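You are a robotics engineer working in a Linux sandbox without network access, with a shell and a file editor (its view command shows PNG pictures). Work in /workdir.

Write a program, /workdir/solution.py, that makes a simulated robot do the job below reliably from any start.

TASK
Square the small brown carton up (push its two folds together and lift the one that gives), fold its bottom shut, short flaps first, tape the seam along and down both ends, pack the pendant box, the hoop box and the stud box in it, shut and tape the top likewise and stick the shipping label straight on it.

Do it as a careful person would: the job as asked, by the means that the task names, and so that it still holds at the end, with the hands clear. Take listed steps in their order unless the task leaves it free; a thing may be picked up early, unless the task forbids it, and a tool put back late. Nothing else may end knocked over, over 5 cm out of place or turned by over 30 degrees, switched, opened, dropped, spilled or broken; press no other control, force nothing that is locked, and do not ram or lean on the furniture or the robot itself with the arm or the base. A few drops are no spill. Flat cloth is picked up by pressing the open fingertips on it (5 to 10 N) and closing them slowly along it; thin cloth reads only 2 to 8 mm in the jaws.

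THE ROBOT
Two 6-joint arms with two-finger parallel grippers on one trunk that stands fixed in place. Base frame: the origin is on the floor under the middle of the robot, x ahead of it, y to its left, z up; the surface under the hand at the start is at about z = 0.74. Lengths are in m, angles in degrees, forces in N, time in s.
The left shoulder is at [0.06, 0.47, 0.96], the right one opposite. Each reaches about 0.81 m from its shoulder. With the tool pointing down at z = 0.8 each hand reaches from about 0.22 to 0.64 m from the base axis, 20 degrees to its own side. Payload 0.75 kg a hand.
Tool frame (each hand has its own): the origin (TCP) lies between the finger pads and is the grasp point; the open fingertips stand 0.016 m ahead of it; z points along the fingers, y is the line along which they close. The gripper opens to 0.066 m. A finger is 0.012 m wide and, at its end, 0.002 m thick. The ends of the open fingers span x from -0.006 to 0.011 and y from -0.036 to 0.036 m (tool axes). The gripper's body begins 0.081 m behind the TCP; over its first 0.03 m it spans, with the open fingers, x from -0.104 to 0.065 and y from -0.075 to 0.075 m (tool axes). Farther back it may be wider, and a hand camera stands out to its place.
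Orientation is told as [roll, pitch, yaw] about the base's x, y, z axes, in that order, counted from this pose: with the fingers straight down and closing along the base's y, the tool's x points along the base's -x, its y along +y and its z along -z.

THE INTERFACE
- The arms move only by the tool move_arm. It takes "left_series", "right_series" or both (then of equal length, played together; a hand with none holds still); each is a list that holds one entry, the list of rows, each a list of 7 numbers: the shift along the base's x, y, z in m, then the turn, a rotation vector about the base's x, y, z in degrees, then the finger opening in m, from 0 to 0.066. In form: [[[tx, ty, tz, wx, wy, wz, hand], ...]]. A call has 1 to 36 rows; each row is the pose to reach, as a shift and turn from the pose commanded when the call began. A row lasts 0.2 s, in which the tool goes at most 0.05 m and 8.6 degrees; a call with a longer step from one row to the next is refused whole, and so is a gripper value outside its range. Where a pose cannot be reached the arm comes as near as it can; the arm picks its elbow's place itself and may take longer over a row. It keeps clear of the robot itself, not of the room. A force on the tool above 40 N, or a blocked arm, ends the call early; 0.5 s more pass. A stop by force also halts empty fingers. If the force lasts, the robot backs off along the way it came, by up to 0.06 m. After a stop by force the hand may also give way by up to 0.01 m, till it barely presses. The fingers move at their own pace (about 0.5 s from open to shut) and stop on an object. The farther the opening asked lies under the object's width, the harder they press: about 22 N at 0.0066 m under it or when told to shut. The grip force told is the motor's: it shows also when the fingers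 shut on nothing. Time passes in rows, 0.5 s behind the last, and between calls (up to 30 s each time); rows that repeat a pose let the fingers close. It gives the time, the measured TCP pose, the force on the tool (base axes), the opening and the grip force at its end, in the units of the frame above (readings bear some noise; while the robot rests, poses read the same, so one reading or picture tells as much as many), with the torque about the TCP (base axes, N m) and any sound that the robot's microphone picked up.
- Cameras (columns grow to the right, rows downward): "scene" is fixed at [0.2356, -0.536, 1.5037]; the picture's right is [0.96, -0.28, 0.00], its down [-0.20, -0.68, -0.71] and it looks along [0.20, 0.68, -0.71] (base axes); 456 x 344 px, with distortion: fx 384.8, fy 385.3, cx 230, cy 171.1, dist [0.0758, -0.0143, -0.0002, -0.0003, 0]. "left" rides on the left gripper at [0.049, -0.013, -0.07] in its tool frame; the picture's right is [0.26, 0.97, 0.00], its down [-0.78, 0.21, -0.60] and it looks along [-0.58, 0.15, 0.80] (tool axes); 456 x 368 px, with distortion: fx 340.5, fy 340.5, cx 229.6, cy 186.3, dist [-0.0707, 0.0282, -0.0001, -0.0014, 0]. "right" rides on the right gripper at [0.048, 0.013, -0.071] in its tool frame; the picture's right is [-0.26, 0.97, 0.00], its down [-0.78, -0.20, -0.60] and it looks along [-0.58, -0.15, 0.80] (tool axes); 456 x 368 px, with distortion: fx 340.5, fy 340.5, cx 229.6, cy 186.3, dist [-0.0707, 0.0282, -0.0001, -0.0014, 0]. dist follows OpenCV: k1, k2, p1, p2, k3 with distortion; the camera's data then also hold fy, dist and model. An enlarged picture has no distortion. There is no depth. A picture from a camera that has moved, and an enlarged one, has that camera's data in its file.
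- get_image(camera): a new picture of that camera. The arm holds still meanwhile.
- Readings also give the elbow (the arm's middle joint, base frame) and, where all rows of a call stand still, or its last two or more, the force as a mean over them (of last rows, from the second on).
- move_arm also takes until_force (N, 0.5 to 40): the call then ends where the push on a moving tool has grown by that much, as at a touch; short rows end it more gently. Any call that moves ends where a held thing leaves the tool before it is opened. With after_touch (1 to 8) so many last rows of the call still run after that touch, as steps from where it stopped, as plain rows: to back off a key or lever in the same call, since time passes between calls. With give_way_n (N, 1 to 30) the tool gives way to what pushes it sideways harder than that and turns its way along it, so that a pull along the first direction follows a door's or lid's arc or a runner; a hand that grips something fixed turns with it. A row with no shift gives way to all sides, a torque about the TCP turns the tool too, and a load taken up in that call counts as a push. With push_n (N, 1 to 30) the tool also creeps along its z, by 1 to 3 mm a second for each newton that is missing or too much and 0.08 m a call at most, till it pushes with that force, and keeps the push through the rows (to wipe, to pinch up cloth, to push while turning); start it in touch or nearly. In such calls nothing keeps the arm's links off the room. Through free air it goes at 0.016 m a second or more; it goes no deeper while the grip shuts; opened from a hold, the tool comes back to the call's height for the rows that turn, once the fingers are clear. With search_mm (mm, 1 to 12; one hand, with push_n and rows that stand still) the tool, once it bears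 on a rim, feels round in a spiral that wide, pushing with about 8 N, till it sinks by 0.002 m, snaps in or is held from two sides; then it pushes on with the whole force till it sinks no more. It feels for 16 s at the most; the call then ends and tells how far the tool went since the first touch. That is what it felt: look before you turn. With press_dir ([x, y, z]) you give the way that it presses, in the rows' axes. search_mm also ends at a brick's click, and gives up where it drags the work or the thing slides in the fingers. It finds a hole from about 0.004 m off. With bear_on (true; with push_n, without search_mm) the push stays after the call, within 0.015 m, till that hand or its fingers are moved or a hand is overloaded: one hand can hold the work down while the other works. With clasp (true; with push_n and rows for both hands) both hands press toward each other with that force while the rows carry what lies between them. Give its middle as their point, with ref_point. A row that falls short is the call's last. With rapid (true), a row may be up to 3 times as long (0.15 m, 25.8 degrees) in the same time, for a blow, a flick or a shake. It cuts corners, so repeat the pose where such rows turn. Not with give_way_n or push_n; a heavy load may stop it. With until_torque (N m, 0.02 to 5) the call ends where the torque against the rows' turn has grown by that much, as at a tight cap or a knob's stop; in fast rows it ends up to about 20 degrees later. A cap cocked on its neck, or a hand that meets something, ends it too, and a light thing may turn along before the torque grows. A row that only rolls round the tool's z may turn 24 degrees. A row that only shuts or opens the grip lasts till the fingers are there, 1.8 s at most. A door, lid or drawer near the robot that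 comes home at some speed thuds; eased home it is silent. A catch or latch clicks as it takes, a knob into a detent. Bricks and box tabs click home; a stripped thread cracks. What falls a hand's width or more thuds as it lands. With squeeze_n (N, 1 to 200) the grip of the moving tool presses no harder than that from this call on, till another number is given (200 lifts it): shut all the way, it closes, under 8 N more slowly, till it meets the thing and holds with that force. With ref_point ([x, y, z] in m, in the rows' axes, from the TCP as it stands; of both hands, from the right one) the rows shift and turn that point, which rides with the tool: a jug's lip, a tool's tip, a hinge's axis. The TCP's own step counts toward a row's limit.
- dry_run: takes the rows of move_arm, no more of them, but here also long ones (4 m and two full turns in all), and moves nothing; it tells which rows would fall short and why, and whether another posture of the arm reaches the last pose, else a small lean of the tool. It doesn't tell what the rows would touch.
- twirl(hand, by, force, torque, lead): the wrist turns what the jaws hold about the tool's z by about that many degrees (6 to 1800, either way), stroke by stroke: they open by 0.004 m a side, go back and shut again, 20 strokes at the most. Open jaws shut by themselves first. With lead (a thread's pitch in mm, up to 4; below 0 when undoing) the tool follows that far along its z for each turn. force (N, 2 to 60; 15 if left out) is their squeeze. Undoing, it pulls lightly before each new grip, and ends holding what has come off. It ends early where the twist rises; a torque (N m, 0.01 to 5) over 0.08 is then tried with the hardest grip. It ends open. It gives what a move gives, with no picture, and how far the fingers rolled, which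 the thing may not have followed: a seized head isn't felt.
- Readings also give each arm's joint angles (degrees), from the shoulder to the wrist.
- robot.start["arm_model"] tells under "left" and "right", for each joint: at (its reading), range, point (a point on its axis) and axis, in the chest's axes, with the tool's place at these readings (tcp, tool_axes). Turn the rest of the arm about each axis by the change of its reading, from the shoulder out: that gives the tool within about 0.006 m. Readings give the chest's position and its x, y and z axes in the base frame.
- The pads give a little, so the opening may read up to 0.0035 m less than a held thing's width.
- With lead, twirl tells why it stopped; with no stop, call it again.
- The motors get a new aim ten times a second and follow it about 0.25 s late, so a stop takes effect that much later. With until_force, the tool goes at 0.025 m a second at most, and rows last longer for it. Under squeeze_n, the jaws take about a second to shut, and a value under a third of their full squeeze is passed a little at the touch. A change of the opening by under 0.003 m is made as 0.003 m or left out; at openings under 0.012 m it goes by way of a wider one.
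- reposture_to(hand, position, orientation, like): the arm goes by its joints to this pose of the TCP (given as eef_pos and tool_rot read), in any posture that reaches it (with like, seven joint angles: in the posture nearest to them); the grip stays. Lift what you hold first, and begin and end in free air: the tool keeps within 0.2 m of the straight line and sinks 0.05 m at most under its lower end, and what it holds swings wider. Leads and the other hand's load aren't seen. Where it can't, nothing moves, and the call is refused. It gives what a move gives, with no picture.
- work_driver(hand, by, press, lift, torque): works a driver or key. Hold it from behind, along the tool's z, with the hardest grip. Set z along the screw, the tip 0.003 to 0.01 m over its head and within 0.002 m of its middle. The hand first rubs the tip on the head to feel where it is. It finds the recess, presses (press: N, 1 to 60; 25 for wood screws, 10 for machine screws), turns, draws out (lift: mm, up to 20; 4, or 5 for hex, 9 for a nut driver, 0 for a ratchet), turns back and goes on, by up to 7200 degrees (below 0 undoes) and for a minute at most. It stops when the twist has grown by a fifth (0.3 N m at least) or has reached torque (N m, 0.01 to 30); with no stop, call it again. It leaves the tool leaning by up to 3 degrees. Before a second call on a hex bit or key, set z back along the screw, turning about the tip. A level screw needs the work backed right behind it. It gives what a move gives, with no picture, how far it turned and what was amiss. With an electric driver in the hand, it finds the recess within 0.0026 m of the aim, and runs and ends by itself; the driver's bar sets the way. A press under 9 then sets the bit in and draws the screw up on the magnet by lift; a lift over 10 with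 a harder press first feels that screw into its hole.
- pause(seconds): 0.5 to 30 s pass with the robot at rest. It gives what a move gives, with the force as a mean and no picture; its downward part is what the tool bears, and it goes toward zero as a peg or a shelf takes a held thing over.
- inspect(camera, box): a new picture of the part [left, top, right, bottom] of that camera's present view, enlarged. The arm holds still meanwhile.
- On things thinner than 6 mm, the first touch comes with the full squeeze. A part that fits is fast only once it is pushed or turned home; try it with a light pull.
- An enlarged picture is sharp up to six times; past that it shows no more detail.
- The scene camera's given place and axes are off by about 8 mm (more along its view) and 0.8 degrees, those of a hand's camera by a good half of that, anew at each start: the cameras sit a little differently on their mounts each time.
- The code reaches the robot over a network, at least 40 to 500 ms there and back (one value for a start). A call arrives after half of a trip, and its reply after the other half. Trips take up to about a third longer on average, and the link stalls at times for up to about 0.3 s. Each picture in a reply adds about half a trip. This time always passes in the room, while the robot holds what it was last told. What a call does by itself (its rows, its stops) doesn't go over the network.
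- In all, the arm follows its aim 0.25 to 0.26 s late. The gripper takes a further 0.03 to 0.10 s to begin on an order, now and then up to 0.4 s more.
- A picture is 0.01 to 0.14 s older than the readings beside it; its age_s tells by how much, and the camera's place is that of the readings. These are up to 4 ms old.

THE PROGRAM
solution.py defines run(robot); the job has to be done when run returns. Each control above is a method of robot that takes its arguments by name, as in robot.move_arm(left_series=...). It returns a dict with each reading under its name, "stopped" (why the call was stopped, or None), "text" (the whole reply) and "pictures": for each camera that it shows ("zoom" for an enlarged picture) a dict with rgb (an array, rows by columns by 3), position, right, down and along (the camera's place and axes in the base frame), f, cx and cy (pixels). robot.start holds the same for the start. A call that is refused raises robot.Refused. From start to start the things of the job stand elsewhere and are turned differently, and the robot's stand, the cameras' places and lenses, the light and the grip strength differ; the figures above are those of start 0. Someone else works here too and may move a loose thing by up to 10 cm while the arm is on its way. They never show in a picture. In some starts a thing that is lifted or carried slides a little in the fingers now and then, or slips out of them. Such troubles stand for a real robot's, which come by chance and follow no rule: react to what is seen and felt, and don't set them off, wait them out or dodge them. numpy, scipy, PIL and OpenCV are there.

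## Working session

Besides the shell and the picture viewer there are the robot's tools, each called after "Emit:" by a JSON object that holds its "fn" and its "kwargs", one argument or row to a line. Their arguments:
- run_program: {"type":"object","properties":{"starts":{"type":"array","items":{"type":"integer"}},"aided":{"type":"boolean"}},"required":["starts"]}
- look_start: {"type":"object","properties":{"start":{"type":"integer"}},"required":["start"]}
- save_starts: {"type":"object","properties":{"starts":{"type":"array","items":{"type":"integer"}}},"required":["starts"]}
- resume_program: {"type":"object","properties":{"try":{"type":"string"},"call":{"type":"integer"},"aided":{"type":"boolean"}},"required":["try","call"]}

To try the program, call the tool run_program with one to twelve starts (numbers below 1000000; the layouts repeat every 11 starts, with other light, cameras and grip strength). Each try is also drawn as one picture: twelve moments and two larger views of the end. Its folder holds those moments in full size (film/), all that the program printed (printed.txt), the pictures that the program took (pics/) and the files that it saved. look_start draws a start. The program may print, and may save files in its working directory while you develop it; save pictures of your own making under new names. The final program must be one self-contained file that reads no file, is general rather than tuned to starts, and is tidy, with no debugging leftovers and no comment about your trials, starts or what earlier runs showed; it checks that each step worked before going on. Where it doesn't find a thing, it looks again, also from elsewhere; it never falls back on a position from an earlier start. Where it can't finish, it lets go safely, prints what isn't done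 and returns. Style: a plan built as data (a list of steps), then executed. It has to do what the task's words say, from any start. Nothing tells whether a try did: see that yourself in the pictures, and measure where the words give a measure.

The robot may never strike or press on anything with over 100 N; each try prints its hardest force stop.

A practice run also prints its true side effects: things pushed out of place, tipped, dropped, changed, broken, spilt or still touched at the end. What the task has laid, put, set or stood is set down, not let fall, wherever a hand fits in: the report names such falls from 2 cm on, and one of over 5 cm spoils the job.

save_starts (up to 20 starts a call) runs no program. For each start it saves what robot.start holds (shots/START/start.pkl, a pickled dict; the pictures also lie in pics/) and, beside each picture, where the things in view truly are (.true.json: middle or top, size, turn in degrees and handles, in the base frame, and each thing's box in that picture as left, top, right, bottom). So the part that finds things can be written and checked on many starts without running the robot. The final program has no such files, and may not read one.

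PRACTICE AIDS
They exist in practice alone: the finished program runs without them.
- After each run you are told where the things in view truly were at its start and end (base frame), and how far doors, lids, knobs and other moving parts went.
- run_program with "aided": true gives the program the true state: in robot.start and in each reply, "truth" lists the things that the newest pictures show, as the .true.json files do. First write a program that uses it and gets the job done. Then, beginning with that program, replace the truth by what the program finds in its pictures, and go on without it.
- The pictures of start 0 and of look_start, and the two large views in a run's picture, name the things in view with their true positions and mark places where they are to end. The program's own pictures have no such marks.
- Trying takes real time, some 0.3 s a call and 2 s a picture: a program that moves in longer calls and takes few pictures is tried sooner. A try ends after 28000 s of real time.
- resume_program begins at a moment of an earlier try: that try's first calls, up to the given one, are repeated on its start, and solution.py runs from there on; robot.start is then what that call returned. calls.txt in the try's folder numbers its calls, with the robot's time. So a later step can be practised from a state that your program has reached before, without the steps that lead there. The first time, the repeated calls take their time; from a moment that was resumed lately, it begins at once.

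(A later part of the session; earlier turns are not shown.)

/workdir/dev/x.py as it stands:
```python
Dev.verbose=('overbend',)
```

```bash
cd /workdir; cat dev/aid.py dev/fake.py
```

```text
"""practice aids: truth, marks, logs"""
import pickle, sys, glob, os, time, traceback
import numpy as np
np.set_printoptions(precision=3,suppress=True,linewidth=190)
for f in sorted(glob.glob('/workdir/src/[a-y]_*.py')): exec(compile(open(f).read(),f,'exec'))
class Dev: n=0; truth={}; gauge=(0,np.zeros(3)); data=[]; job=None; use_truth=(); finds=0; keep=True; verbose=()
def to_kin(t):
    t=dict(t); M=spin(Dev.gauge[0])
    for k in ('centre','top','pivot','handles'):
        if k in t: t[k]=np.array(t[k])@M.T+Dev.gauge[1]
    if 'axis' in t: t['axis']=M@t['axis']
    if 'yaw' in t: t['yaw']+=Dev.gauge[0]
    return t
def T_(name): return to_kin(Dev.truth[name])
_call=Bot.call
def call(s,name,**a):
    r=_call(s,name,**a); Dev.n+=1
    for t in r.get('truth') or []: Dev.truth[t['name'].replace('small brown ','')]=dict(t,n=Dev.n)
    for l in r['text'].split('\n'):
        if l and 'left_eef_pos' in r and not l.startswith(('left_','right_','time_s','chest','left joints allow','right joints allow','stopped: None','stops so far','taken')) and 'rip' not in l.split(): print('   #',Dev.n,l[:130])
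    return r
Bot.call=call
Hand.__repr__=lambda s:f"{s.side[0]} {s.pos} lag {np.round(s.lag*1000).astype(int)} F {np.round(s.force).astype(int)} w {s.width:.4f}"
def carton_from(truth):
    E={k[7:]:v for k,v in truth.items() if k.startswith('carton ') and 'pivot' in v}
    phi=[(180-v['now'] if k=='back wall' else v['now']) for k,v in E.items() if 'wall' in k]
    phi=phi[0] if phi else 90.
    c,s=cos(phi),sin(phi); a=np.array([0.1,0,0]); b=0.075*np.array([c,0,s]); v=np.array([0,1.,0]); n=np.array([s,0,-c])
    M={'right wall':(a-b,-v),'back wall':(a+b,-v),'left wall':(b-a,-v)}
    for nm,sg in (('bottom',-1),('top',1)):
        M[f'front {nm} flap']=(-b+sg*0.0457*v-[0,0,0.0015],sg*a/0.1); M[f'back {nm} flap']=(b+sg*0.0457*v+[0,0,0.002],-sg*a/0.1)
        M[f'left {nm} flap']=(-a+sg*0.0418*v-0.002*n,-sg*b/0.075); M[f'right {nm} flap']=(a+sg*0.0418*v+0.002*n,sg*b/0.075)
    P=np.array([M[k][0] for k in E]); Q=np.array([E[k]['pivot'] for k in E])
    R=Rotation.align_vectors(np.vstack([Q-Q.mean(0),[0.03*np.array(E[k]['axis']) for k in E]]),np.vstack([P-P.mean(0),[0.03*M[k][1] for k in E]]))[0].as_matrix()
    return Q.mean(0)-R@P.mean(0),R,phi,{k:v['now'] for k,v in E.items() if 'flap' in k}
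def true_carton():
    n=max(v['n'] for k,v in Dev.truth.items() if k.startswith('carton') and 'pivot' in v)
    return carton_from({k:to_kin(v) for k,v in Dev.truth.items() if v['n']>=n-2})
def true_values(th):
    if isinstance(th,Box): t=T_(th.name); return np.r_[t['centre'][:2],th.values[2]+wrap(t['yaw']-th.values[2],180)]
    if isinstance(th,Label): t=T_('shipping label'); return np.r_[t['centre'][:2],t['yaw']+90]
    if isinstance(th,Gun): t=T_('red tape gun'); return np.r_[(t['centre']+spin(t['yaw'])@[.0335,.01,0])[:2],t['yaw']]
    o,R,phi,fl=true_carton()
    if isinstance(th,Blank): return np.r_[(o-R@(0.075*np.array([cos(phi),0,sin(phi)])))[:2],heading(R[:,0]),phi]
    end='top' if R[2,1]>0 else 'bottom'; su=np.sign(R[:,0]@th.axes[:,0]); sn=np.sign(R[:,2]@np.cross(UP,su*R[:,0]))
    names=['left','right'][::int(su)]+['front','back'][::int(sn)]
    return np.r_[o[:2],heading(su*R[:,0]),phi if su*sn>0 else 180-phi,[fl.get(f'{k} {end} flap',np.nan) for k in names]]
def C(tag='',look=True):
    """prints the true state of the carton"""
    if 'FAKE' in globals(): return
    if look: Dev.job.bot.call('get_image',camera='scene')
    try: o,R,phi,fl=true_carton()
    except Exception: return print('  ',tag,'no truth')
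    tip=np.degrees(np.arccos(abs(R[2]).max())); print(f" {tag} c",o,f'yaw {heading(R[:,0]):.0f}'+f' tip {tip:.0f}'*int(tip>1.5)+f' phi {phi:.0f}',' '.join(f"{k[0]}{k.split()[1][0].replace('b','B')}:{v:.0f}" for k,v in sorted(fl.items()) if abs(v)>2.5))
def Z(point,radius):
    if 'FAKE' not in globals(): Dev.job.eyes.zoom(np.array(point),radius)
def flat(v): return {k:(x.side if k=='hand' and x else x) for k,x in v.__dict__.items() if k not in('tones','slopes','hues','arms')}
def watch(cls):
    inner=cls.update
    def update(th,views,*a,**k):
        before=dict(th.__dict__); t=time.process_time(); ok=inner(th,views,*a,**k)
        try: tv=true_values(th)
        except Exception: tv=None
        Dev.finds+=1
        if Dev.keep and len(views)<10: pickle.dump(dict(cls=type(th).__name__,before=before,views=[flat(v) for v in views],true=tv,found=th.values),open(f'find_{Dev.finds:03d}.pkl','wb'))
        if len(views)<10:
            e='' if tv is None else np.round(np.r_[(th.values-tv)[:2]*1000,wrap((th.values-tv)[2:])]).astype(int).tolist()
            print(f"  f{Dev.finds} {th.name[:6]} {''.join(v.hand.side[0] if v.hand else 's' for v in views)} q{th.quality:.2f}{'' if ok else ' NOT FOUND'}",th.values[:2],np.round(th.values[2:]).astype(int).tolist(),'err',e,f'{time.process_time()-t:.0f}s')
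        if type(th).__name__ in Dev.use_truth and tv is not None: th.values=np.where(np.isnan(tv),th.values,tv); return True
        return ok
    cls.update=update
if 'FAKE' not in globals(): watch(Thing)
_play=Bot.play
def play_(s,tracks,*a,**o):
    ok=_play(s,tracks,*a,**o); st=[f for f in traceback.extract_stack() if '/src/' in f.filename]; names={f.name for f in st}
    if names&set(Dev.verbose) and not names&{'touch','feel','settle','travel'} and 'FAKE' not in globals():
        f=[f for f in st if '/a_' not in f.filename][-1]; C(f'{Dev.n} {f.name[:6]}:{f.lineno} '+' '.join(map(repr,tracks))+' |')
    return ok
Bot.play=play_
def after(cls,name):
    inner=getattr(cls,name)
    def f(s,h,*a,**k):
        n=Dev.n; r=inner(s,h,*a,**k)
        if {f.name for f in traceback.extract_stack()}&set(Dev.verbose): C(f'{Dev.n} {name}({Dev.n-n}) {h} |')
        return r
    setattr(cls,name,f)
after(Bot,'touch'); after(Job,'feel'); after(Bot,'settle')
KEYS=('command','way','sag','w','p','R','q','offset','load')
def freeze(x):
    if isinstance(x,(Thing,Block)): return ('obj',type(x).__name__,dict(x.__dict__))
    if isinstance(x,Hand): return ('hand',x.side)
    if isinstance(x,dict): return {k:freeze(v) for k,v in x.items()}
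    return x
def thaw(x,job):
    if isinstance(x,tuple) and x and isinstance(x[0],str) and x[0]=='obj': o=object.__new__(globals()[x[1]]); o.__dict__.update(x[2]); return o
    if isinstance(x,tuple) and x and isinstance(x[0],str) and x[0]=='hand': return getattr(job,x[1])
    if isinstance(x,dict): return {k:thaw(v,job) for k,v in x.items()}
    return x
def key(last): return '%.2f_%.4f_%.4f'%(last['time_s'],last['left_eef_pos'][0],last['right_eef_pos'][1])
def mark(job,k):
    B=job.bot; B.call('pause',seconds=0.5); print(f'== {k} {PLAN[k][1:]} done: call {Dev.n} t {B.last["time_s"]:.0f}')
    pickle.dump(dict(k=k,dev={a:getattr(Dev,a) for a in('n','truth','gauge','finds')},errors=job.eyes.errors,blocks=freeze(B.blocks),job=freeze({a:v for a,v in job.__dict__.items() if a not in('bot','eyes','hands','left','right')}),**{h.side:{a:getattr(h,a) for a in KEYS} for h in B.hands}),open(f'mark_{k:02d}_{key(B.last)}.pkl','wb'))
def restore(job,f):
    d=pickle.load(open(f,'rb')); d['dev']['n']+=Dev.n
    for a,v in d['dev'].items(): setattr(Dev,a,v)
    job.__dict__.update(thaw(d['job'],job)); job.bot.blocks=thaw(d['blocks'],job); job.eyes.errors=d['errors']; job.eyes.whole.place(d['errors'])
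    for h in job.hands: h.__dict__.update(d[h.side])
    for n,b in job.boxes.items(): b.hue=BOX_HUES[n]
    return d['k']+1
def set_gauge(job):
    th=[*job.boxes.values(),job.label,job.gun,job.blank]; P=np.array([true_values(t) for t in th[:5]]); Q=np.array([t.values[:2] for t in th[:5]]); P=P[:,:2]
    a,b=P-P.mean(0),Q-Q.mean(0); ang=atan((a[:,0]*b[:,1]-a[:,1]*b[:,0]).sum(),(a*b).sum()); Dev.gauge=ang,np.r_[Q.mean(0)-spin(ang)[:2,:2]@P.mean(0),0]
    print('gauge %.1f'%ang,Dev.gauge[1],*[f'| {t.name[:4]} q{t.quality:.2f} {1000*norm((t.values-true_values(t))[:2]):.0f}mm {wrap((t.values-true_values(t))[2]):.0f}d' for t in th])
def run(robot):
    job=Dev.job=Job(robot); first=0
    if robot.start['time_s']>0 and 'FAKE' not in globals():
        me=np.array([float(x) for x in key(robot.start).split('_')]); F=sorted(glob.glob('/workdir/runs/*/mark_[0-9]*.pkl'))[::-1]
        D=[abs((np.array([float(x) for x in f[:-4].split('_')[-3:]])-me)*[1,300,300]).sum() for f in F]
        print('resumed',F[int(np.argmin(D))][14:36],'%.2f'%min(D)); first=restore(job,F[int(np.argmin(D))])
    for k in range(first,min(len(PLAN),UNTIL+1)):
        try: getattr(job,PLAN[k][1])(*PLAN[k][2:])
        except Exception as e:
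            print('STOP',PLAN[k][1:],repr(e),*[f'{os.path.basename(f.filename)}:{f.lineno}' for f in traceback.extract_tb(e.__traceback__)[1:]]); C(); return
        if k==0:
            if Dev.truth: set_gauge(job)
            print('edge %.3f'%job.edge,'tip',job.label.tip[:2],'leaflet %.2f display %.2f'%(job.bot.blocks['leaflet'].centre[0]-.25,job.bot.blocks['display'].centre[0]-.2))
        mark(job,k)
UNTIL=99
"""runs the plan against an ideal robot and a world that does as expected, to catch slips and reach errors: fake.py starts... [-u until]"""
import sys,pickle,os,json,glob,copy
FAKE=True
exec(open('/workdir/dev/aid.py').read())
os.makedirs('/tmp/fk',exist_ok=True); os.chdir('/tmp/fk')
EDGES=[.245,.2,.29,.23,.2,.18,.265,.2,.2,.225,.2]
GUNS={0:(.48,.52),1:(.40,.50),2:(.46,.48),3:(.52,.53),4:(.40,.60),5:(.35,.49),6:(.44,.5),7:(.42,.5),8:(.41,.58),9:(.42,.57),10:(.35,.5)}
class Fake:
    class Refused(Exception): pass
    def __init__(s,k):
        s.start=pickle.load(open(f'/workdir/shots/{k}/start.pkl','rb')); s.B=Bot(s); s.S=dict(s.start); s.rows=0; s.calls=0; s.pics=0; s.T={}; s.k=k; s.low={}
        for f in sorted(glob.glob(f'/workdir/shots/{k}/pics/*.true.json')+glob.glob(f'/workdir/dev/truth{k}.json')):
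            for t in json.load(open(f))['things']: s.T[t['name'].replace('small brown ','')]=t
        s.q={h.side:h.q_read for h in s.B.hands}; s.w={'left':.066,'right':.066}
        s.cmd={h.side:h.fk(s.q[h.side]) for h in s.B.hands}; s.start=s.reply()
    def reply(s,**k):
        r=dict(s.S,stopped=None,text='',**k)
        for h in s.B.hands:
            p,A=h.fk(s.q[h.side]); r[h.side+'_eef_pos']=list(p); r[h.side+'_tool_rot']=list(Rotation.from_matrix(A@DOWN).as_euler('xyz',True))
            r[h.side+'_joint angles']=list(np.insert(s.q[h.side],2,0)); r[h.side+'_gripper_width']=s.w[h.side]
        return r
    def check(s):
        J=Dev.job; f=[x for x in traceback.extract_stack() if '/src/' in x.filename and '/a_' not in x.filename]; where=f'{f[-1].name}:{f[-1].lineno}' if f else ''
        O=[h.outline(s.q[h.side]) for h in J.hands]
        for h,o in zip(J.hands,O):
            for n,b in J.bot.blocks.items():
                if n in('things','back','carton'): continue
                d=b.distance(o[3:])
                if d<0.004: k=(where,h.side[0],n); s.low[k]=min(s.low.get(k,1),d)
        d=norm(O[0][:,None]-O[1]).min()
        if d<0.03: k=(where,'arms'); s.low[k]=min(s.low.get(k,1),d)
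    def move_arm(s,**a):
        s.calls+=1; H=[h for h in s.B.hands if h.side+'_series' in a]; n=len(a[H[0].side+'_series'][0]); assert n<=36; c0=dict(s.cmd)
        for i in range(n):
            for h in H:
                r=a[h.side+'_series'][0][i]; p0,A0=c0[h.side]; pose=p0+r[:3],turn(r[3:6])@A0; qs=h.postures(*pose)
                if qs:
                    q=min(qs,key=lambda q:abs(q-s.q[h.side]).max())
                    if abs(q-s.q[h.side]).max()>30: print('   ! jump',h.side,s.q[h.side].round(),q.round())
                    s.q[h.side]=q
                else: print('   ! no ik',h.side,pose[0])
                s.cmd[h.side]=pose; s.w[h.side]=r[6]
            s.check()
        s.rows+=n; return s.reply()
    def reposture_to(s,hand,position,orientation,like):
        s.calls+=1; h=s.B.hands[hand=='right']
        for q in np.linspace(s.q[hand],np.delete(like,2),5)[1:]: s.q[hand]=q; s.check()
        s.cmd[hand]=h.fk(s.q[hand]); return s.reply()
    def pause(s,seconds): return s.reply()
    def get_image(s,camera): s.pics+=1; return {'text':'','pictures':{camera:s.S['pictures'][camera]}}
    def inspect(s,camera,box): r=s.get_image(camera); r['pictures']={'zoom':r['pictures'][camera]}; return r
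def update(th,views,near=True,far=True):
    th.quality=1; T=F.T
    if near: return True
    if isinstance(th,Box): th.values=np.r_[T[th.name]['centre'][:2],T[th.name]['yaw']]
    if isinstance(th,Label): t=T['shipping label']; th.values=np.r_[t['centre'][:2],t['yaw']+90]
    if isinstance(th,Gun): t=T.get('red tape gun') or dict(centre=(*GUNS[F.k],0),yaw=10); th.values=np.r_[(t['centre']+spin(t['yaw'])@[.0335,.01,0])[:2],t['yaw']]
    if isinstance(th,Blank): t=T['carton inside']; th.values=np.r_[(t['top']+0.04*toward(t['yaw']+90))[:2],t['yaw'],2]
    return True
Thing.update=update; Eyes.calibrate=lambda s,v:None; likeness=lambda *a:0; table_edge=lambda w:EDGES[F.k]; bare_up_to=lambda w,n,*a:{0.5:0.62,0.4:max(.44,EDGES[F.k]+.24)}[n]
Bot.touch=lambda s,h,d,x:s.shift(h,0.012*d); Job.feel=lambda s,h,d,z:s.bot.shift(h,0.03*d); Job.holds_box=lambda s,h:True
exec(open('/workdir/dev/fakes.py').read())
def mark(job,k):
    if F.low: print('  ',PLAN[k][1],{' '.join(a):round(1000*v) for a,v in F.low.items()})
    F.low={}
exec(open('/workdir/dev/x.py').read())
for k in sys.argv[1:]:
    t=time.time(); print('--',k,end=' '); F=Fake(int(k)); run(F); print('   calls',F.calls,'rows',F.rows,'pics',F.pics,'%.0fs'%(time.time()-t))
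```

```bash
cd /workdir; for f in x049 x055 x057 x065 x068; do echo "--- $f"; cat dev/$f.py; done; ls dev/old; cat dev/old/x0.py; cat dev/show.sh dev/last.sh; python3 dev/fake.py 5
```

```text
--- x049
exec(open('/workdir/dev/x0.py').read())
def run(robot):
    B=Bot(robot); L,R=B.hands; restore(B,'044_start7','short')
    K=Rim(B,0.9035)
    F=lambda h,*a: flank(K.c+h.sign*-0.102*K.u,h.sign*K.u,heading(h.sign*K.u),*a,0.04)
    B.play({h:[F(h,0.05,-0.002,60)] for h in B.hands},step=0.006,swing=3)
    settle(B,{h:h.p for h in B.hands})
    B.go(L,F(L,0.045,0.025,66),F(L,0.03,0.05,70),step=0.012); B.fly(L,F(L,0.0,0.11,70)); K.look()
    def V(a,up=0,side=0.048): 
        A=frame(-UP+0.2*K.n,-K.n); return by_tip(K.c-0.067*K.u+arc(90-a,K.u,0.067)+side*K.n+(up+0.002)*UP,A,OPEN)
    T=[V(50,0.06,0.03),V(50,0.012),V(50),V(60),V(75),V(95)]
    B.travel(L,T,ignore=['carton']); B.fly(L,T[1]); print(L)
    B.go(L,*T[2:],step=0.005); print(L,R); true_carton(B,1)
    B.go(R,F(R,0.04,0.02,66),F(R,0.0,0.05,70),step=0.012); B.fly(R,F(R,-0.05,0.09,75)); K.look()
    mark(B,'held'); pic(B,'left')
    E=lambda a,lean,*k: edge(K.c-0.077*K.n+0.004*UP+0.05*K.u,K.n,heading(K.n)+30,a,lean,0,*k)
    G=[E(0,88,0.03,0.04),E(0,88,0.02,0.01),E(0,88,0.003,0.01),E(22,88,-0.004),E(42,88,-0.005),E(58,82,-0.003),E(75,73),E(92,64),E(92,64)]
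    B.travel(R,G,ignore=['carton']); B.fly(R,G[1]); B.go(R,*G[2:5],step=0.008); print(R,L); true_carton(B)
    if R.lag[2]>0.016: return
    B.fly(L,(L.p+0.105*UP-0.02*K.n,)); true_carton(B)
    track(B,{R:G[5:]},step=0.008,swing=3,say=1)
    K.look(); mark(B,'A')
    def V(a,off=0.007,up=0):
        A=frame(-UP+0.55*K.n,-K.n); return by_tip(K.c+0.077*K.n+(0.004+up)*UP+arc(90-a,-K.n,np.interp(a,[0,40],[0.06,0.055]))+arc(180-a,-K.n,off)-0.045*K.u,A,OPEN)
    T=[V(0,0.04,0.03),V(0,0.04),V(0,0.025),V(20,0.012),V(40),V(60,0.005),V(78,0.003),V(93,0.002),V(93,0.002)]
    B.fly(L,T[0]); B.fly(L,T[1]); print(L,L.q)
    track(B,{L:T[2:]},step=0.008,say=1,most=0.008)
    zoom(B,K.c+0.03*UP,0.22)
    B.go(L,V(70),V(50),V(35),V(35,0.01,0.05),step=0.015); true_carton(B)
    B.go(R,E(70,73),E(50,80),E(35,85),E(35,85,0.02),step=0.015); B.fly(R,E(35,85,0.04,0.08)); B.fly(L,(L.p+[0,0.2,0],));  true_carton(B)
    zoom(B,K.c+0.03*UP,0.22)
    mark(B,'tent')
--- x055
exec(open('/workdir/dev/x0.py').read())
def run(robot):
    B=Bot(robot); L,R=B.hands; m=restore(B,'052_start7','ready'); t,Gt=m['t'],m['Gt']
    K=Rim(B,0.9035)
    def at(u,z,th,n=0): G=gun_axes(-K.u,th); return K.c+u*K.u+n*K.n+(0.006+z)*UP+G@(t-ROLLER),G@Gt
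    B.hop(L,[q for q in L.postures(*at(0.145,0,8)) if q[4]>0][0]); B.fly(L,at(0.135,-0.018,8)); B.fly(L,at(0.128,-0.018,8)); print(L)
    def step(*a,look=0):
        B.go(L,*[at(*k) for k in a],step=0.005,swing=2); pic(B); c,G=true_gun(B,L.rot@Gt.T); r=c+G@ROLLER-K.c
        print(a[-1],'roller u %.4f n %.4f z %.4f'%(r@K.u,r@K.n,r[2]-0.006),'G',turn_of(G@gun_axes(-K.u,a[-1][2]).T).round(),L); true_carton(B,look=False)
        if look: zoom(B,K.c+a[-1][0]*0.8*K.u,0.09)
    B.go(R,(R.p-0.012*UP,),step=0.004); print(R)
    step((0.10,-0.018,8,0.012),(0.085,-0.018,8,0.022)); step((0.085,-0.004,9,0.022)); step((0.092,0.008,10,0.018)); step((0.094,0.014,12,0.01),look=1); step((0.09,0.005,13,0.008),(0.088,-0.012,14,0.005)); step((0.05,-0.014,22,0.005),look=1)
    mark(B,'ontop',t=t,Gt=Gt)
    B.go(R,(R.p+0.032*UP,),(R.p-0.1*K.n+0.032*UP+0.02*K.u,),step=0.012); B.go(R,(R.p+[0,-0.2,0],))
    step((0.0,-0.014,22),look=1); step((-0.07,-0.014,22),look=1)
    mark(B,'mid',t=t,Gt=Gt)
--- x057
exec(open('/workdir/dev/x0.py').read())
def run(robot):
    B=Bot(robot); L,R=B.hands; m=restore(B,'055_start7','mid'); t,Gt=m['t'],m['Gt']
    K=Rim(B,0.9035)
    def at(u,z,th,n=0): G=gun_axes(-K.u,th); return K.c+u*K.u+n*K.n+(0.006+z)*UP+G@(t-ROLLER),G@Gt
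    A=tilt(heading(-K.u),80,180); T=[by_tip(K.c+0.16*K.u-0.045*UP,A,OPEN),by_tip(K.c+0.107*K.u-0.045*UP,A,OPEN)]
    B.travel(R,T,ignore=['carton']); B.fly(R,(R.p,)); B.fly(R,T[1],step=0.01); print(R)
    B.fly(L,at(-0.055,0.04,22),step=0.01)
    goal=[q for q in L.postures(*at(-0.065,0.04,50)) if q[4]<0][0]; q0=L.q; rl=Gt.T@(ROLLER-t); P=K.c-0.06*K.u+0.046*UP
    for f in np.linspace(0,1,6)[1:]:
        q=q0+(goal-q0)*f
        def res(x): p,A=L.fk(np.r_[x,q[3:]]); return p+A@rl-P
        B.hop(L,np.r_[least_squares(res,q[:3]).x,q[3:]])
    def step(*a,look=0):
        B.go(L,*[at(*k) for k in a],step=0.005,swing=2); pic(B); c,G=true_gun(B,L.rot@Gt.T); r=c+G@ROLLER-K.c
        print(a[-1],'roller u %.4f n %.4f z %.4f'%(r@K.u,r@K.n,r[2]-0.006),'G',turn_of(G@gun_axes(-K.u,a[-1][2]).T).round(),L); true_carton(B,look=False)
        if look: zoom(B,K.c-0.09*K.u,0.09)
    B.fly(L,at(-0.065,0.03,55)); zoom(B,K.c-0.09*K.u,0.09)
    step((-0.065,-0.014,55)); step((-0.1,-0.014,60),look=1); mark(B,'edge',t=t,Gt=Gt)
    step((-0.122,-0.008,63)); step((-0.122,-0.014,65)); step((-0.105,-0.03,65),look=1);  step((-0.095,-0.055,65),look=1); mark(B,'wall',t=t,Gt=Gt)
    step((-0.095,-0.055,55)); step((-0.095,-0.055,48)); step((-0.1,-0.055,42),look=1)
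    step((-0.14,-0.055,45)); step((-0.18,-0.0,45),look=1)
--- x065
exec(open('/workdir/dev/x0.py').read())
def run(robot):
    B=Bot(robot); L,R=B.hands; restore(B,'061_start7','upright')
    B.travel(L,[(P3(0.36,0.38,1.0),DOWN)]); B.fly(R,(R.p+[0,-0.03,0.12],))
    def boxes():
        pic(B); pic(B,'right'); print('   ',[(k,np.round([(t['centre']-K.c)@K.u,(t['centre']-K.c)@K.n,t['centre'][2]],3).tolist(),round(t['yaw']),t['tilt']) for k,t in B.truth.items() if k in('stud box','pendant box')])
    K=Rim(B,0.83)
    for name,sg in (('stud box',1),('pendant box',-1)):
        B.travel(R,[(P3(0.3,-0.5,0.92),DOWN,OPEN)]); pic(B,'right'); t=B.truth[name]; p=at_height(t['centre'],0.772); A=tilt(wrap(t['yaw'],180),0)
        B.fly(R,(p+0.03*UP,A)); B.go(R,(p,),step=0.006); B.grip(R,0); p=P3(0.31,-0.4,0.772); B.fly(R,(R.p+0.015*UP,),(p+0.015*UP,),(None,tilt(90,0))); B.go(R,(p,),step=0.006); B.grip(R,OPEN); B.fly(R,(p+0.1*UP,))
        pic(B,'right'); t=B.truth[name] if 'FAKE' not in globals() else dict(centre=p,yaw=90); y=wrap(t['yaw']-90,180)+90; p=at_height(t['centre'],0.774)+0.008*toward(y); A=tilt(y,22)
        B.fly(R,(p+0.03*UP,A)); B.fly(R,(p+0.02*UP,A),step=0.005); B.go(R,(p,),step=0.006); settle(B,{R:p}); B.grip(R,0); print(R)
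        K.look(); A=tilt(heading(K.n),22); at=lambda u,z,w=None:(at_height(K.c+u*sg*K.u+0.028*K.n,z),A,w)
        B.fly(R,(p+0.195*UP,)); B.fly(R,at(0.013,0.97)); B.fly(R,at(0.013,0.92),step=0.015); B.fly(R,at(0.013,0.9),step=0.01);  B.fly(R,at(0.013,0.88),step=0.01); print(R,R.q)
        for z in (0.80,0.79,0.785): B.go(R,at(0.013,z),step=0.008); print(z,R); true_carton(B)
        boxes(); B.grip(R,OPEN); B.go(R,at(0.013,0.815),step=0.008); boxes(); B.fly(R,at(-0.015,0.815),step=0.008); B.grip(R,0.008); B.go(R,at(-0.017,0.785),at(-0.024,0.785),step=0.005); print(R)
        B.go(R,at(0.0,0.785,OPEN),at(0.011,0.785,OPEN),step=0.002); print(R); B.go(R,at(0,0.82),step=0.008); K.look(); boxes(); B.fly(R,at(0,0.95))
        B.fly(R,(P3(0.3,-0.3,0.95),))
    mark(B,'packed')
--- x068
exec(open('/workdir/dev/x0.py').read())
def run(robot):
    B=Bot(robot); L,R=B.hands; restore(B,'067_start7','laid')
    K=Rim(B,0.9095)
    def label(look=0):
        zoom(B,K.c-0.038*K.n,0.11) if look else pic(B)
        t=B.truth['shipping label']; e=np.array(t['centre'])-K.c; print('   label u %.4f n %.4f'%(e@K.u,e@K.n),'yaw %.1f'%wrap(t['yaw']-heading(K.n),180),t['tilt'],t.get('foot_top_z'),R)
    def press(u,z,w=0.03): return by_tip(K.c-0.044*K.n+u*K.u+z*UP,tilt(heading(K.u),35,180),w)
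    T=[press(-0.03,0.06),press(-0.03,0.015),press(-0.03,-0.015)]
    B.travel(L,T,ignore=['carton']); B.fly(L,T[1]); B.go(L,T[2],step=0.005); print(L)
    B.go(L,press(-0.03,0.01),press(0.003,0.01),step=0.01); B.go(L,press(0.003,-0.018),step=0.005); print(L); label(1)
    B.grip(R,0.012); label()
    for b in (0.008,0.008,0.014,0.02):
        B.shift(R,b*K.u,step=0.003); label(1)
    B.fly(R,(R.p+0.04*K.u+0.03*UP,)); label(1); true_carton(B)
    B.go(L,press(0.003,0.01),press(0.035,0.01),step=0.01); B.go(L,press(0.035,-0.018),step=0.005); print(L); B.go(L,press(0.035,0.02),step=0.01); B.fly(L,press(-0.1,0.1)); label(1)
    pic(B,'left')
aid.py
b_old.py
ba.py
core.py
design.py
fake.py
fitarm.py
fitk.py
kin.py
lib.py
off.py
st.py
stages.py
t1.py
t2.py
t3.py
t4.py
t6.py
util.py
x.py
x0.py
class Rim:
    def __init__(s,B,z): s.B=B; s.z=z; s.look()
    def look(s):
        c,M,phi=true_carton(s.B); u=unit(M[:,0]*[1,1,0]); s.u=u*-np.sign(u[1]); s.n=np.cross(UP,s.u); s.c=at_height(c,s.z)
        s.B.blocks['carton']=Block(s.c,(0.208,0.158),s.z+0.08,heading(s.u))
def flank(hinge,inward,course,x,z,lean,w):
    A=tilt(course,lean,180); return by_tip(hinge+x*inward+z*UP+0.006*A[:,0],A,w)
PATH=[(-.02,.11,88),(.015,.10,88),(.015,.082,88),(.055,.069,88),(.072,.055,88),(.078,.038,82),(.07,.018,74),(.055,.002,66)]

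def settle(B,goals,most=0.02,n=3):
    for _ in range(n):
        err={h:h.pos-g for h,g in goals.items()}
        if max(norm(e) for e in err.values())<0.0015: break
        B.play({h:[(goals[h]+np.clip(h.p-e-goals[h],-most,most),)] for h,e in err.items()})
def edge(hinge,inward,course,a,lean,w,up=0,back=0,s=0.018):
    A=tilt(course,lean,180); at=hinge+arc(90-a,inward,0.076)+up*UP-back*inward
    return by_tip(at+(0.006+0.123*s)*A[:,0]+s*A[:,2],A,w)
def track(B,tracks,most=0.015,gain=0.8,say=None,**o):
    fix={h:np.zeros(3) for h in tracks}
    for k in range(max(map(len,tracks.values()))):
        B.play({h:[(t[k][0]+fix[h],*t[k][1:])] for h,t in tracks.items()},**o)
        for h,t in tracks.items(): fix[h]=np.clip(fix[h]-gain*(h.pos-t[k][0]),-most,most)
        if say: print(k,*[f'{h.side[0]} err {np.round(1000*(h.pos-t[k][0]))} F {np.round(h.force)}' for h,t in tracks.items()]); true_carton(B)
ROLLER=np.array([0.141,-0.05,0])
def graspG(tau): z=np.array([sin(tau),0,-cos(tau)]); return frame(z,np.cross(Y,z))
def gun_axes(s,th):
    x=-UP*cos(th)-s*sin(th); y=-s*cos(th)+UP*sin(th); return np.column_stack([x,y,np.cross(x,y)])
def true_gun(B,guess):
    t=B.truth['red tape gun']; c=np.array(t['centre']); h=np.array(t['handles'][0])
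    def res(x):
        R=turn(x)@guess
        return np.r_[(c+R@[-0.0934,-0.017,0]-h)/0.0005,(np.degrees(np.arccos(R[2,2]))-t['tilt'])/0.4,wrap(heading(R[:,0])-t['yaw'])*np.hypot(R[0,0],R[1,0])/0.5,x/4]
    return c,turn(least_squares(res,np.zeros(3),loss='soft_l1').x)@guess
def in_hand(B,h,Gt,cam='left'):
    B.truth.pop('red tape gun',0); pic(B,cam)
    c,G=true_gun(B,h.rot@Gt.T); t,Gt=G.T@(h.pos-c),G.T@h.rot
    print('  gun: tcp',t,'tau %.0f'%atan(Gt[0,2],-Gt[2,2]),'y',Gt[:,1],'roller',c+G@ROLLER,'w',h.width); return t,Gt
def outline_gun(t,Gt):
    P=np.array([(x,y,z) for x,y in ((0.153,-0.0625),(0.153,-0.037),(0.07,0.05),(0.0335,0.064),(0.0335,-0.044),(-0.15,-0.017)) for z in (-0.028,0.028)])
    return (P-t)@Gt
def gun_on_table(B,cam='scene'):
    B.truth.pop('red tape gun',0); pic(B,cam); g=B.truth['red tape gun']; print('gun',g['centre'],g['yaw'],g['tilt']); return np.array(g['centre']),spin(g['yaw'])
if 'FAKE' in globals():
    def in_hand(B,h,Gt,cam='left'): return np.array([-0.05,-0.016,0]),Gt
    def gun_on_table(B,cam='scene'): return np.array([0.424,0.49,0.769]),spin(8.5)
P3=lambda *a: np.array(a,float)
def clasp_poses(B,c,A,gap,t,off=np.zeros(3)):
    """A: carton axes (u,v,n); the tools lean by t toward +v"""
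    out={}
    for h in B.hands:
        Q=A@frame(P3(h.sign*cos(t),sin(t),0),-Y); out[h]=by_tip(c+A@(off-h.sign*gap*X),Q,OPEN)
    return out
#!/bin/bash
# show.sh cols scale [grep pattern] [max]
D=$(ls -d /workdir/runs/* | tail -1); python3 /workdir/dev/mont.py $1 $2 $(ls $D/pics/*.png | grep -v /000_ | grep -E "${3:-.}" | ${4:-head -20})
#!/bin/bash
D=$(ls -d /workdir/runs/* | tail -1); cut -c1-${2:-190} $D/printed.txt | tail -${1:-60}
-- 5 edge 0.180 tip [ 0.468 -0.05 ] leaflet 0.62 display 0.44
   hold_short_flaps {'hold_short_flaps:56 arms': 21, 'hold_short_flaps:57 arms': 21}
   fold_long_flaps {'fold_long_flaps:78 arms': 11}
   calls 202 rows 558 pics 58 2s
```

Emit:
{"fn": "resume_program", "kwargs": {
  "try": "073_start16",
  "call": 215,
  "aided": true
}}

```text
start 16: the program ran to its end; ended at 423 s after 90 calls; force stops 0; side effects: order carton left bottom is still touched; order carton right bottom is still touched; order carton front bottom is still touched; picture: runs/075_start16/film.png
truly, at the start (base frame, m): pendant box middle [0.284, -0.09, 0.757], turned -120.0 degrees; small brown carton inside top [0.28, 0.275, 0.818], turned -90.0 degrees; hoop box middle [0.411, -0.108, 0.757], turned -144.0 degrees; stud box middle [0.503, 0.13, 0.757], turned 129.0 degrees; shipping label middle [0.513, -0.05, 0.815], turned -90.0 degrees; small brown carton left top flap middle [0.4, 0.3, 0.748], turned to 0.0 degrees (shut 90.0, open 0.0); small brown carton front top flap middle [0.404, 0.275, 0.742], turned to 0.0 degrees (shut 90.0, open 0.0); small brown carton left wall middle [0.32, 0.3, 0.748], turned to 2.0 degrees (shut 90.0, open 0.0); small brown carton left bottom flap middle [0.24, 0.3, 0.748], turned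 to 0.0 degrees (shut 90.0, open 0.0); small brown carton back top flap middle [0.404, 0.125, 0.751], turned to 0.0 degrees (shut 90.0, open 0.0); red tape gun middle [0.354, 0.504, 0.769], turned 10.0 degrees; small brown carton back wall middle [0.32, 0.125, 0.751], turned to 178.0 degrees (shut 90.0, open 0.0); small brown carton right top flap middle [0.4, 0.1, 0.744], turned to -0.0 degrees (shut 90.0, open 0.0); small brown carton right wall middle [0.32, 0.1, 0.744], turned to 2.0 degrees (shut 90.0, open 0.0); small brown carton back bottom flap middle [0.236, 0.125, 0.751], turned to 0.0 degrees (shut 90.0, open 0.0); leaflet middle [0.689, 0.28, 0.873], turned -90.0 degrees
truly, at the end (base frame, m): small brown carton middle [0.317, 0.125, 0.861], turned -103.0 degrees; pendant box middle [0.296, -0.595, 0.757], turned -89.0 degrees; small brown carton inside top [0.392, 0.108, 0.901], turned -103.0 degrees; hoop box middle [0.297, -0.488, 0.757], turned -89.0 degrees; stud box middle [0.297, -0.378, 0.757], turned 92.0 degrees; shipping label middle [0.513, -0.05, 0.815], turned -90.0 degrees; small brown carton back bottom flap middle [0.467, 0.087, 0.945], turned to -1.4 degrees (shut 90.0, open 0.0); small brown carton front bottom flap middle [0.335, 0.121, 0.94], turned to 29.6 degrees (shut 90.0, open 0.0); small brown carton back wall middle [0.466, 0.087, 0.861], turned to 91.4 degrees (shut 90.0, open 0.0); small brown carton left bottom flap middle [0.405, 0.169, 0.901], turned to 93.6 degrees (shut 90.0, open 0.0); small brown carton right bottom flap middle [0.378, 0.044, 0.901], turned to 92.9 degrees (shut 90.0, open 0.0); small brown carton left wall middle [0.415, 0.206, 0.861], turned to 88.6 degrees (shut 90.0, open 0.0); small brown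 carton right wall middle [0.368, 0.007, 0.861], turned to 88.6 degrees (shut 90.0, open 0.0); small brown carton back top flap middle [0.465, 0.088, 0.778], turned to 1.5 degrees (shut 90.0, open 0.0); small brown carton left top flap middle [0.415, 0.206, 0.782], turned to 0.0 degrees (shut 90.0, open 0.0); small brown carton right top flap middle [0.368, 0.007, 0.781], turned to -0.0 degrees (shut 90.0, open 0.0)
truly, parts that move: small brown carton left top flap turns from 90 (shut) to 0 (open) degrees: 0 at the start, 0 to 0 on the way, 0 at the end; small brown carton front top flap turns from 90 (shut) to 0 (open) degrees: 0 at the start, -1 to 1.5 on the way, 0.9 at the end; small brown carton left wall turns from 90 (shut) to 0 (open) degrees: 2 at the start, 2 to 135 on the way, 88.6 at the end; small brown carton left bottom flap turns from 90 (shut) to 0 (open) degrees: 0 at the start, 0 to 94.2 on the way, 93.6 at the end; small brown carton back top flap turns from 90 (shut) to 0 (open) degrees: 0 at the start, -0.2 to 3.1 on the way, 1.5 at the end; small brown carton back wall turns from 90 (shut) to 0 (open) degrees: 178 at the start, 45 to 178 on the way, 91.4 at the end; small brown carton right top flap turns from 90 (shut) to 0 (open) degrees: -0 at the start, -0 to -0 on the way, -0 at the end; small brown carton right wall turns from 90 (shut) to 0 (open) degrees: 2 at the start, 2 to 135 on the way, 88.6 at the end
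resumed 073_start16/mark_03_29 0.09
 217 overbe:71 r [ 0.316 -0.199  0.839] lag [0 2 1] F [-4 -4  1] w 0.0660 | c [ 0.318 -0.018  0.777] yaw -91 phi 26 
 219 overbe:72 r [ 0.314 -0.202  0.796] lag [-2 -1 -3] F [2 1 4] w 0.0660 | c [ 0.318 -0.022  0.766] yaw -91 phi 17 
 229 feel(9) r [ 0.32  -0.163  0.797] lag [ 3 -7 -4] F [ -6 -10   4] w 0.0660 | c [ 0.318 -0.022  0.767] yaw -91 phi 18 
 231 overbe:75 r [ 0.322 -0.114  0.871] lag [ 5 -4  0] F [-4 -8  0] w 0.0660 | c [0.319 0.003 0.804] yaw -91 phi 53 
 233 overbe:77 l [0.317 0.169 0.754] lag [ 1 -1  1] F [ 1 -1  6] w 0.0000 | c [0.318 0.005 0.804] yaw -91 phi 52 
 235 overbe:78 r [ 0.325 -0.015  0.906] lag [ 7 -2  3] F [ -4 -10   3] w 0.0660 | c [0.321 0.056 0.818] yaw -90 phi 94 
 237 overbe:79 l [0.316 0.189 0.764] lag [ 1 -1 -2] F [ 5 -4 -6] w 0.0000 | c [0.321 0.056 0.818] yaw -90 phi 94 
 239 overbe:80 l [0.32  0.338 0.917] lag [ 3 -2  2] F [ 0  0 -6] w 0.0000 | c [0.321 0.057 0.818] yaw -90 phi 94 
 241 overbe:81 r [0.327 0.111 0.868] lag [ 8  5 25] F [ -4 -10  19] w 0.0657 | c [0.325 0.15  0.796] yaw -89 phi 135 
 243 overbe:83 r [ 0.319 -0.011  0.904] lag [ 1 -2 -6] F [ 5 10 -1] w 0.0660 | c [0.321 0.087 0.819] yaw -89 phi 91 
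 245 overbe:84 r [ 0.315 -0.208  0.99 ] lag [-2  0 -1] F [6 4 1] w 0.0660 | c [0.321 0.074 0.818] yaw -89 phi 82 
  f18 carton s q0.66 [0.322 0.078] [-90, 83] err [1, -7, 0, 2] 0s
== 4 ('overbend',) done: call 248 t 337
  f19 carton s q0.69 [0.322 0.085] [-89, 81] err [1, 0, 0, -1] 0s
  f20 carton s q0.65 [0.397 0.138] [-105, 90, 2, -1, 1, 1] err [2, 1, 0, 2, 2, -1, 1, 1] 0s
== 5 ('stand_up',) done: call 265 t 367
  f21 carton slr q0.53 [0.395 0.135] [-104, 87, 0, 1, 0, 1] err [0, -2, 0, -1, 0, 1, 0, 1] 1s
== 6 ('fold_short_flaps',) done: call 282 t 390
  f22 carton slr q0.51 [0.387 0.109] [-103, 88, 45, 91, 1, -2] err [0, 3, 2, -1, -7, 4, 2, 0] 1s
  f23 carton sr q0.59 [0.388 0.1  ] [-104, 90, 92, 90, -2, 0] err [1, -2, 0, -1, 0, -1, 0, 1] 1s
== 7 ('hold_short_flaps',) done: call 298 t 412
STOP ('fold_long_flaps',) Failed('the near long flap is stuck') h_close.py:80
  c [0.389 0.104 0.861] yaw -104 phi 89 fB:29 lB:94 rB:93
```

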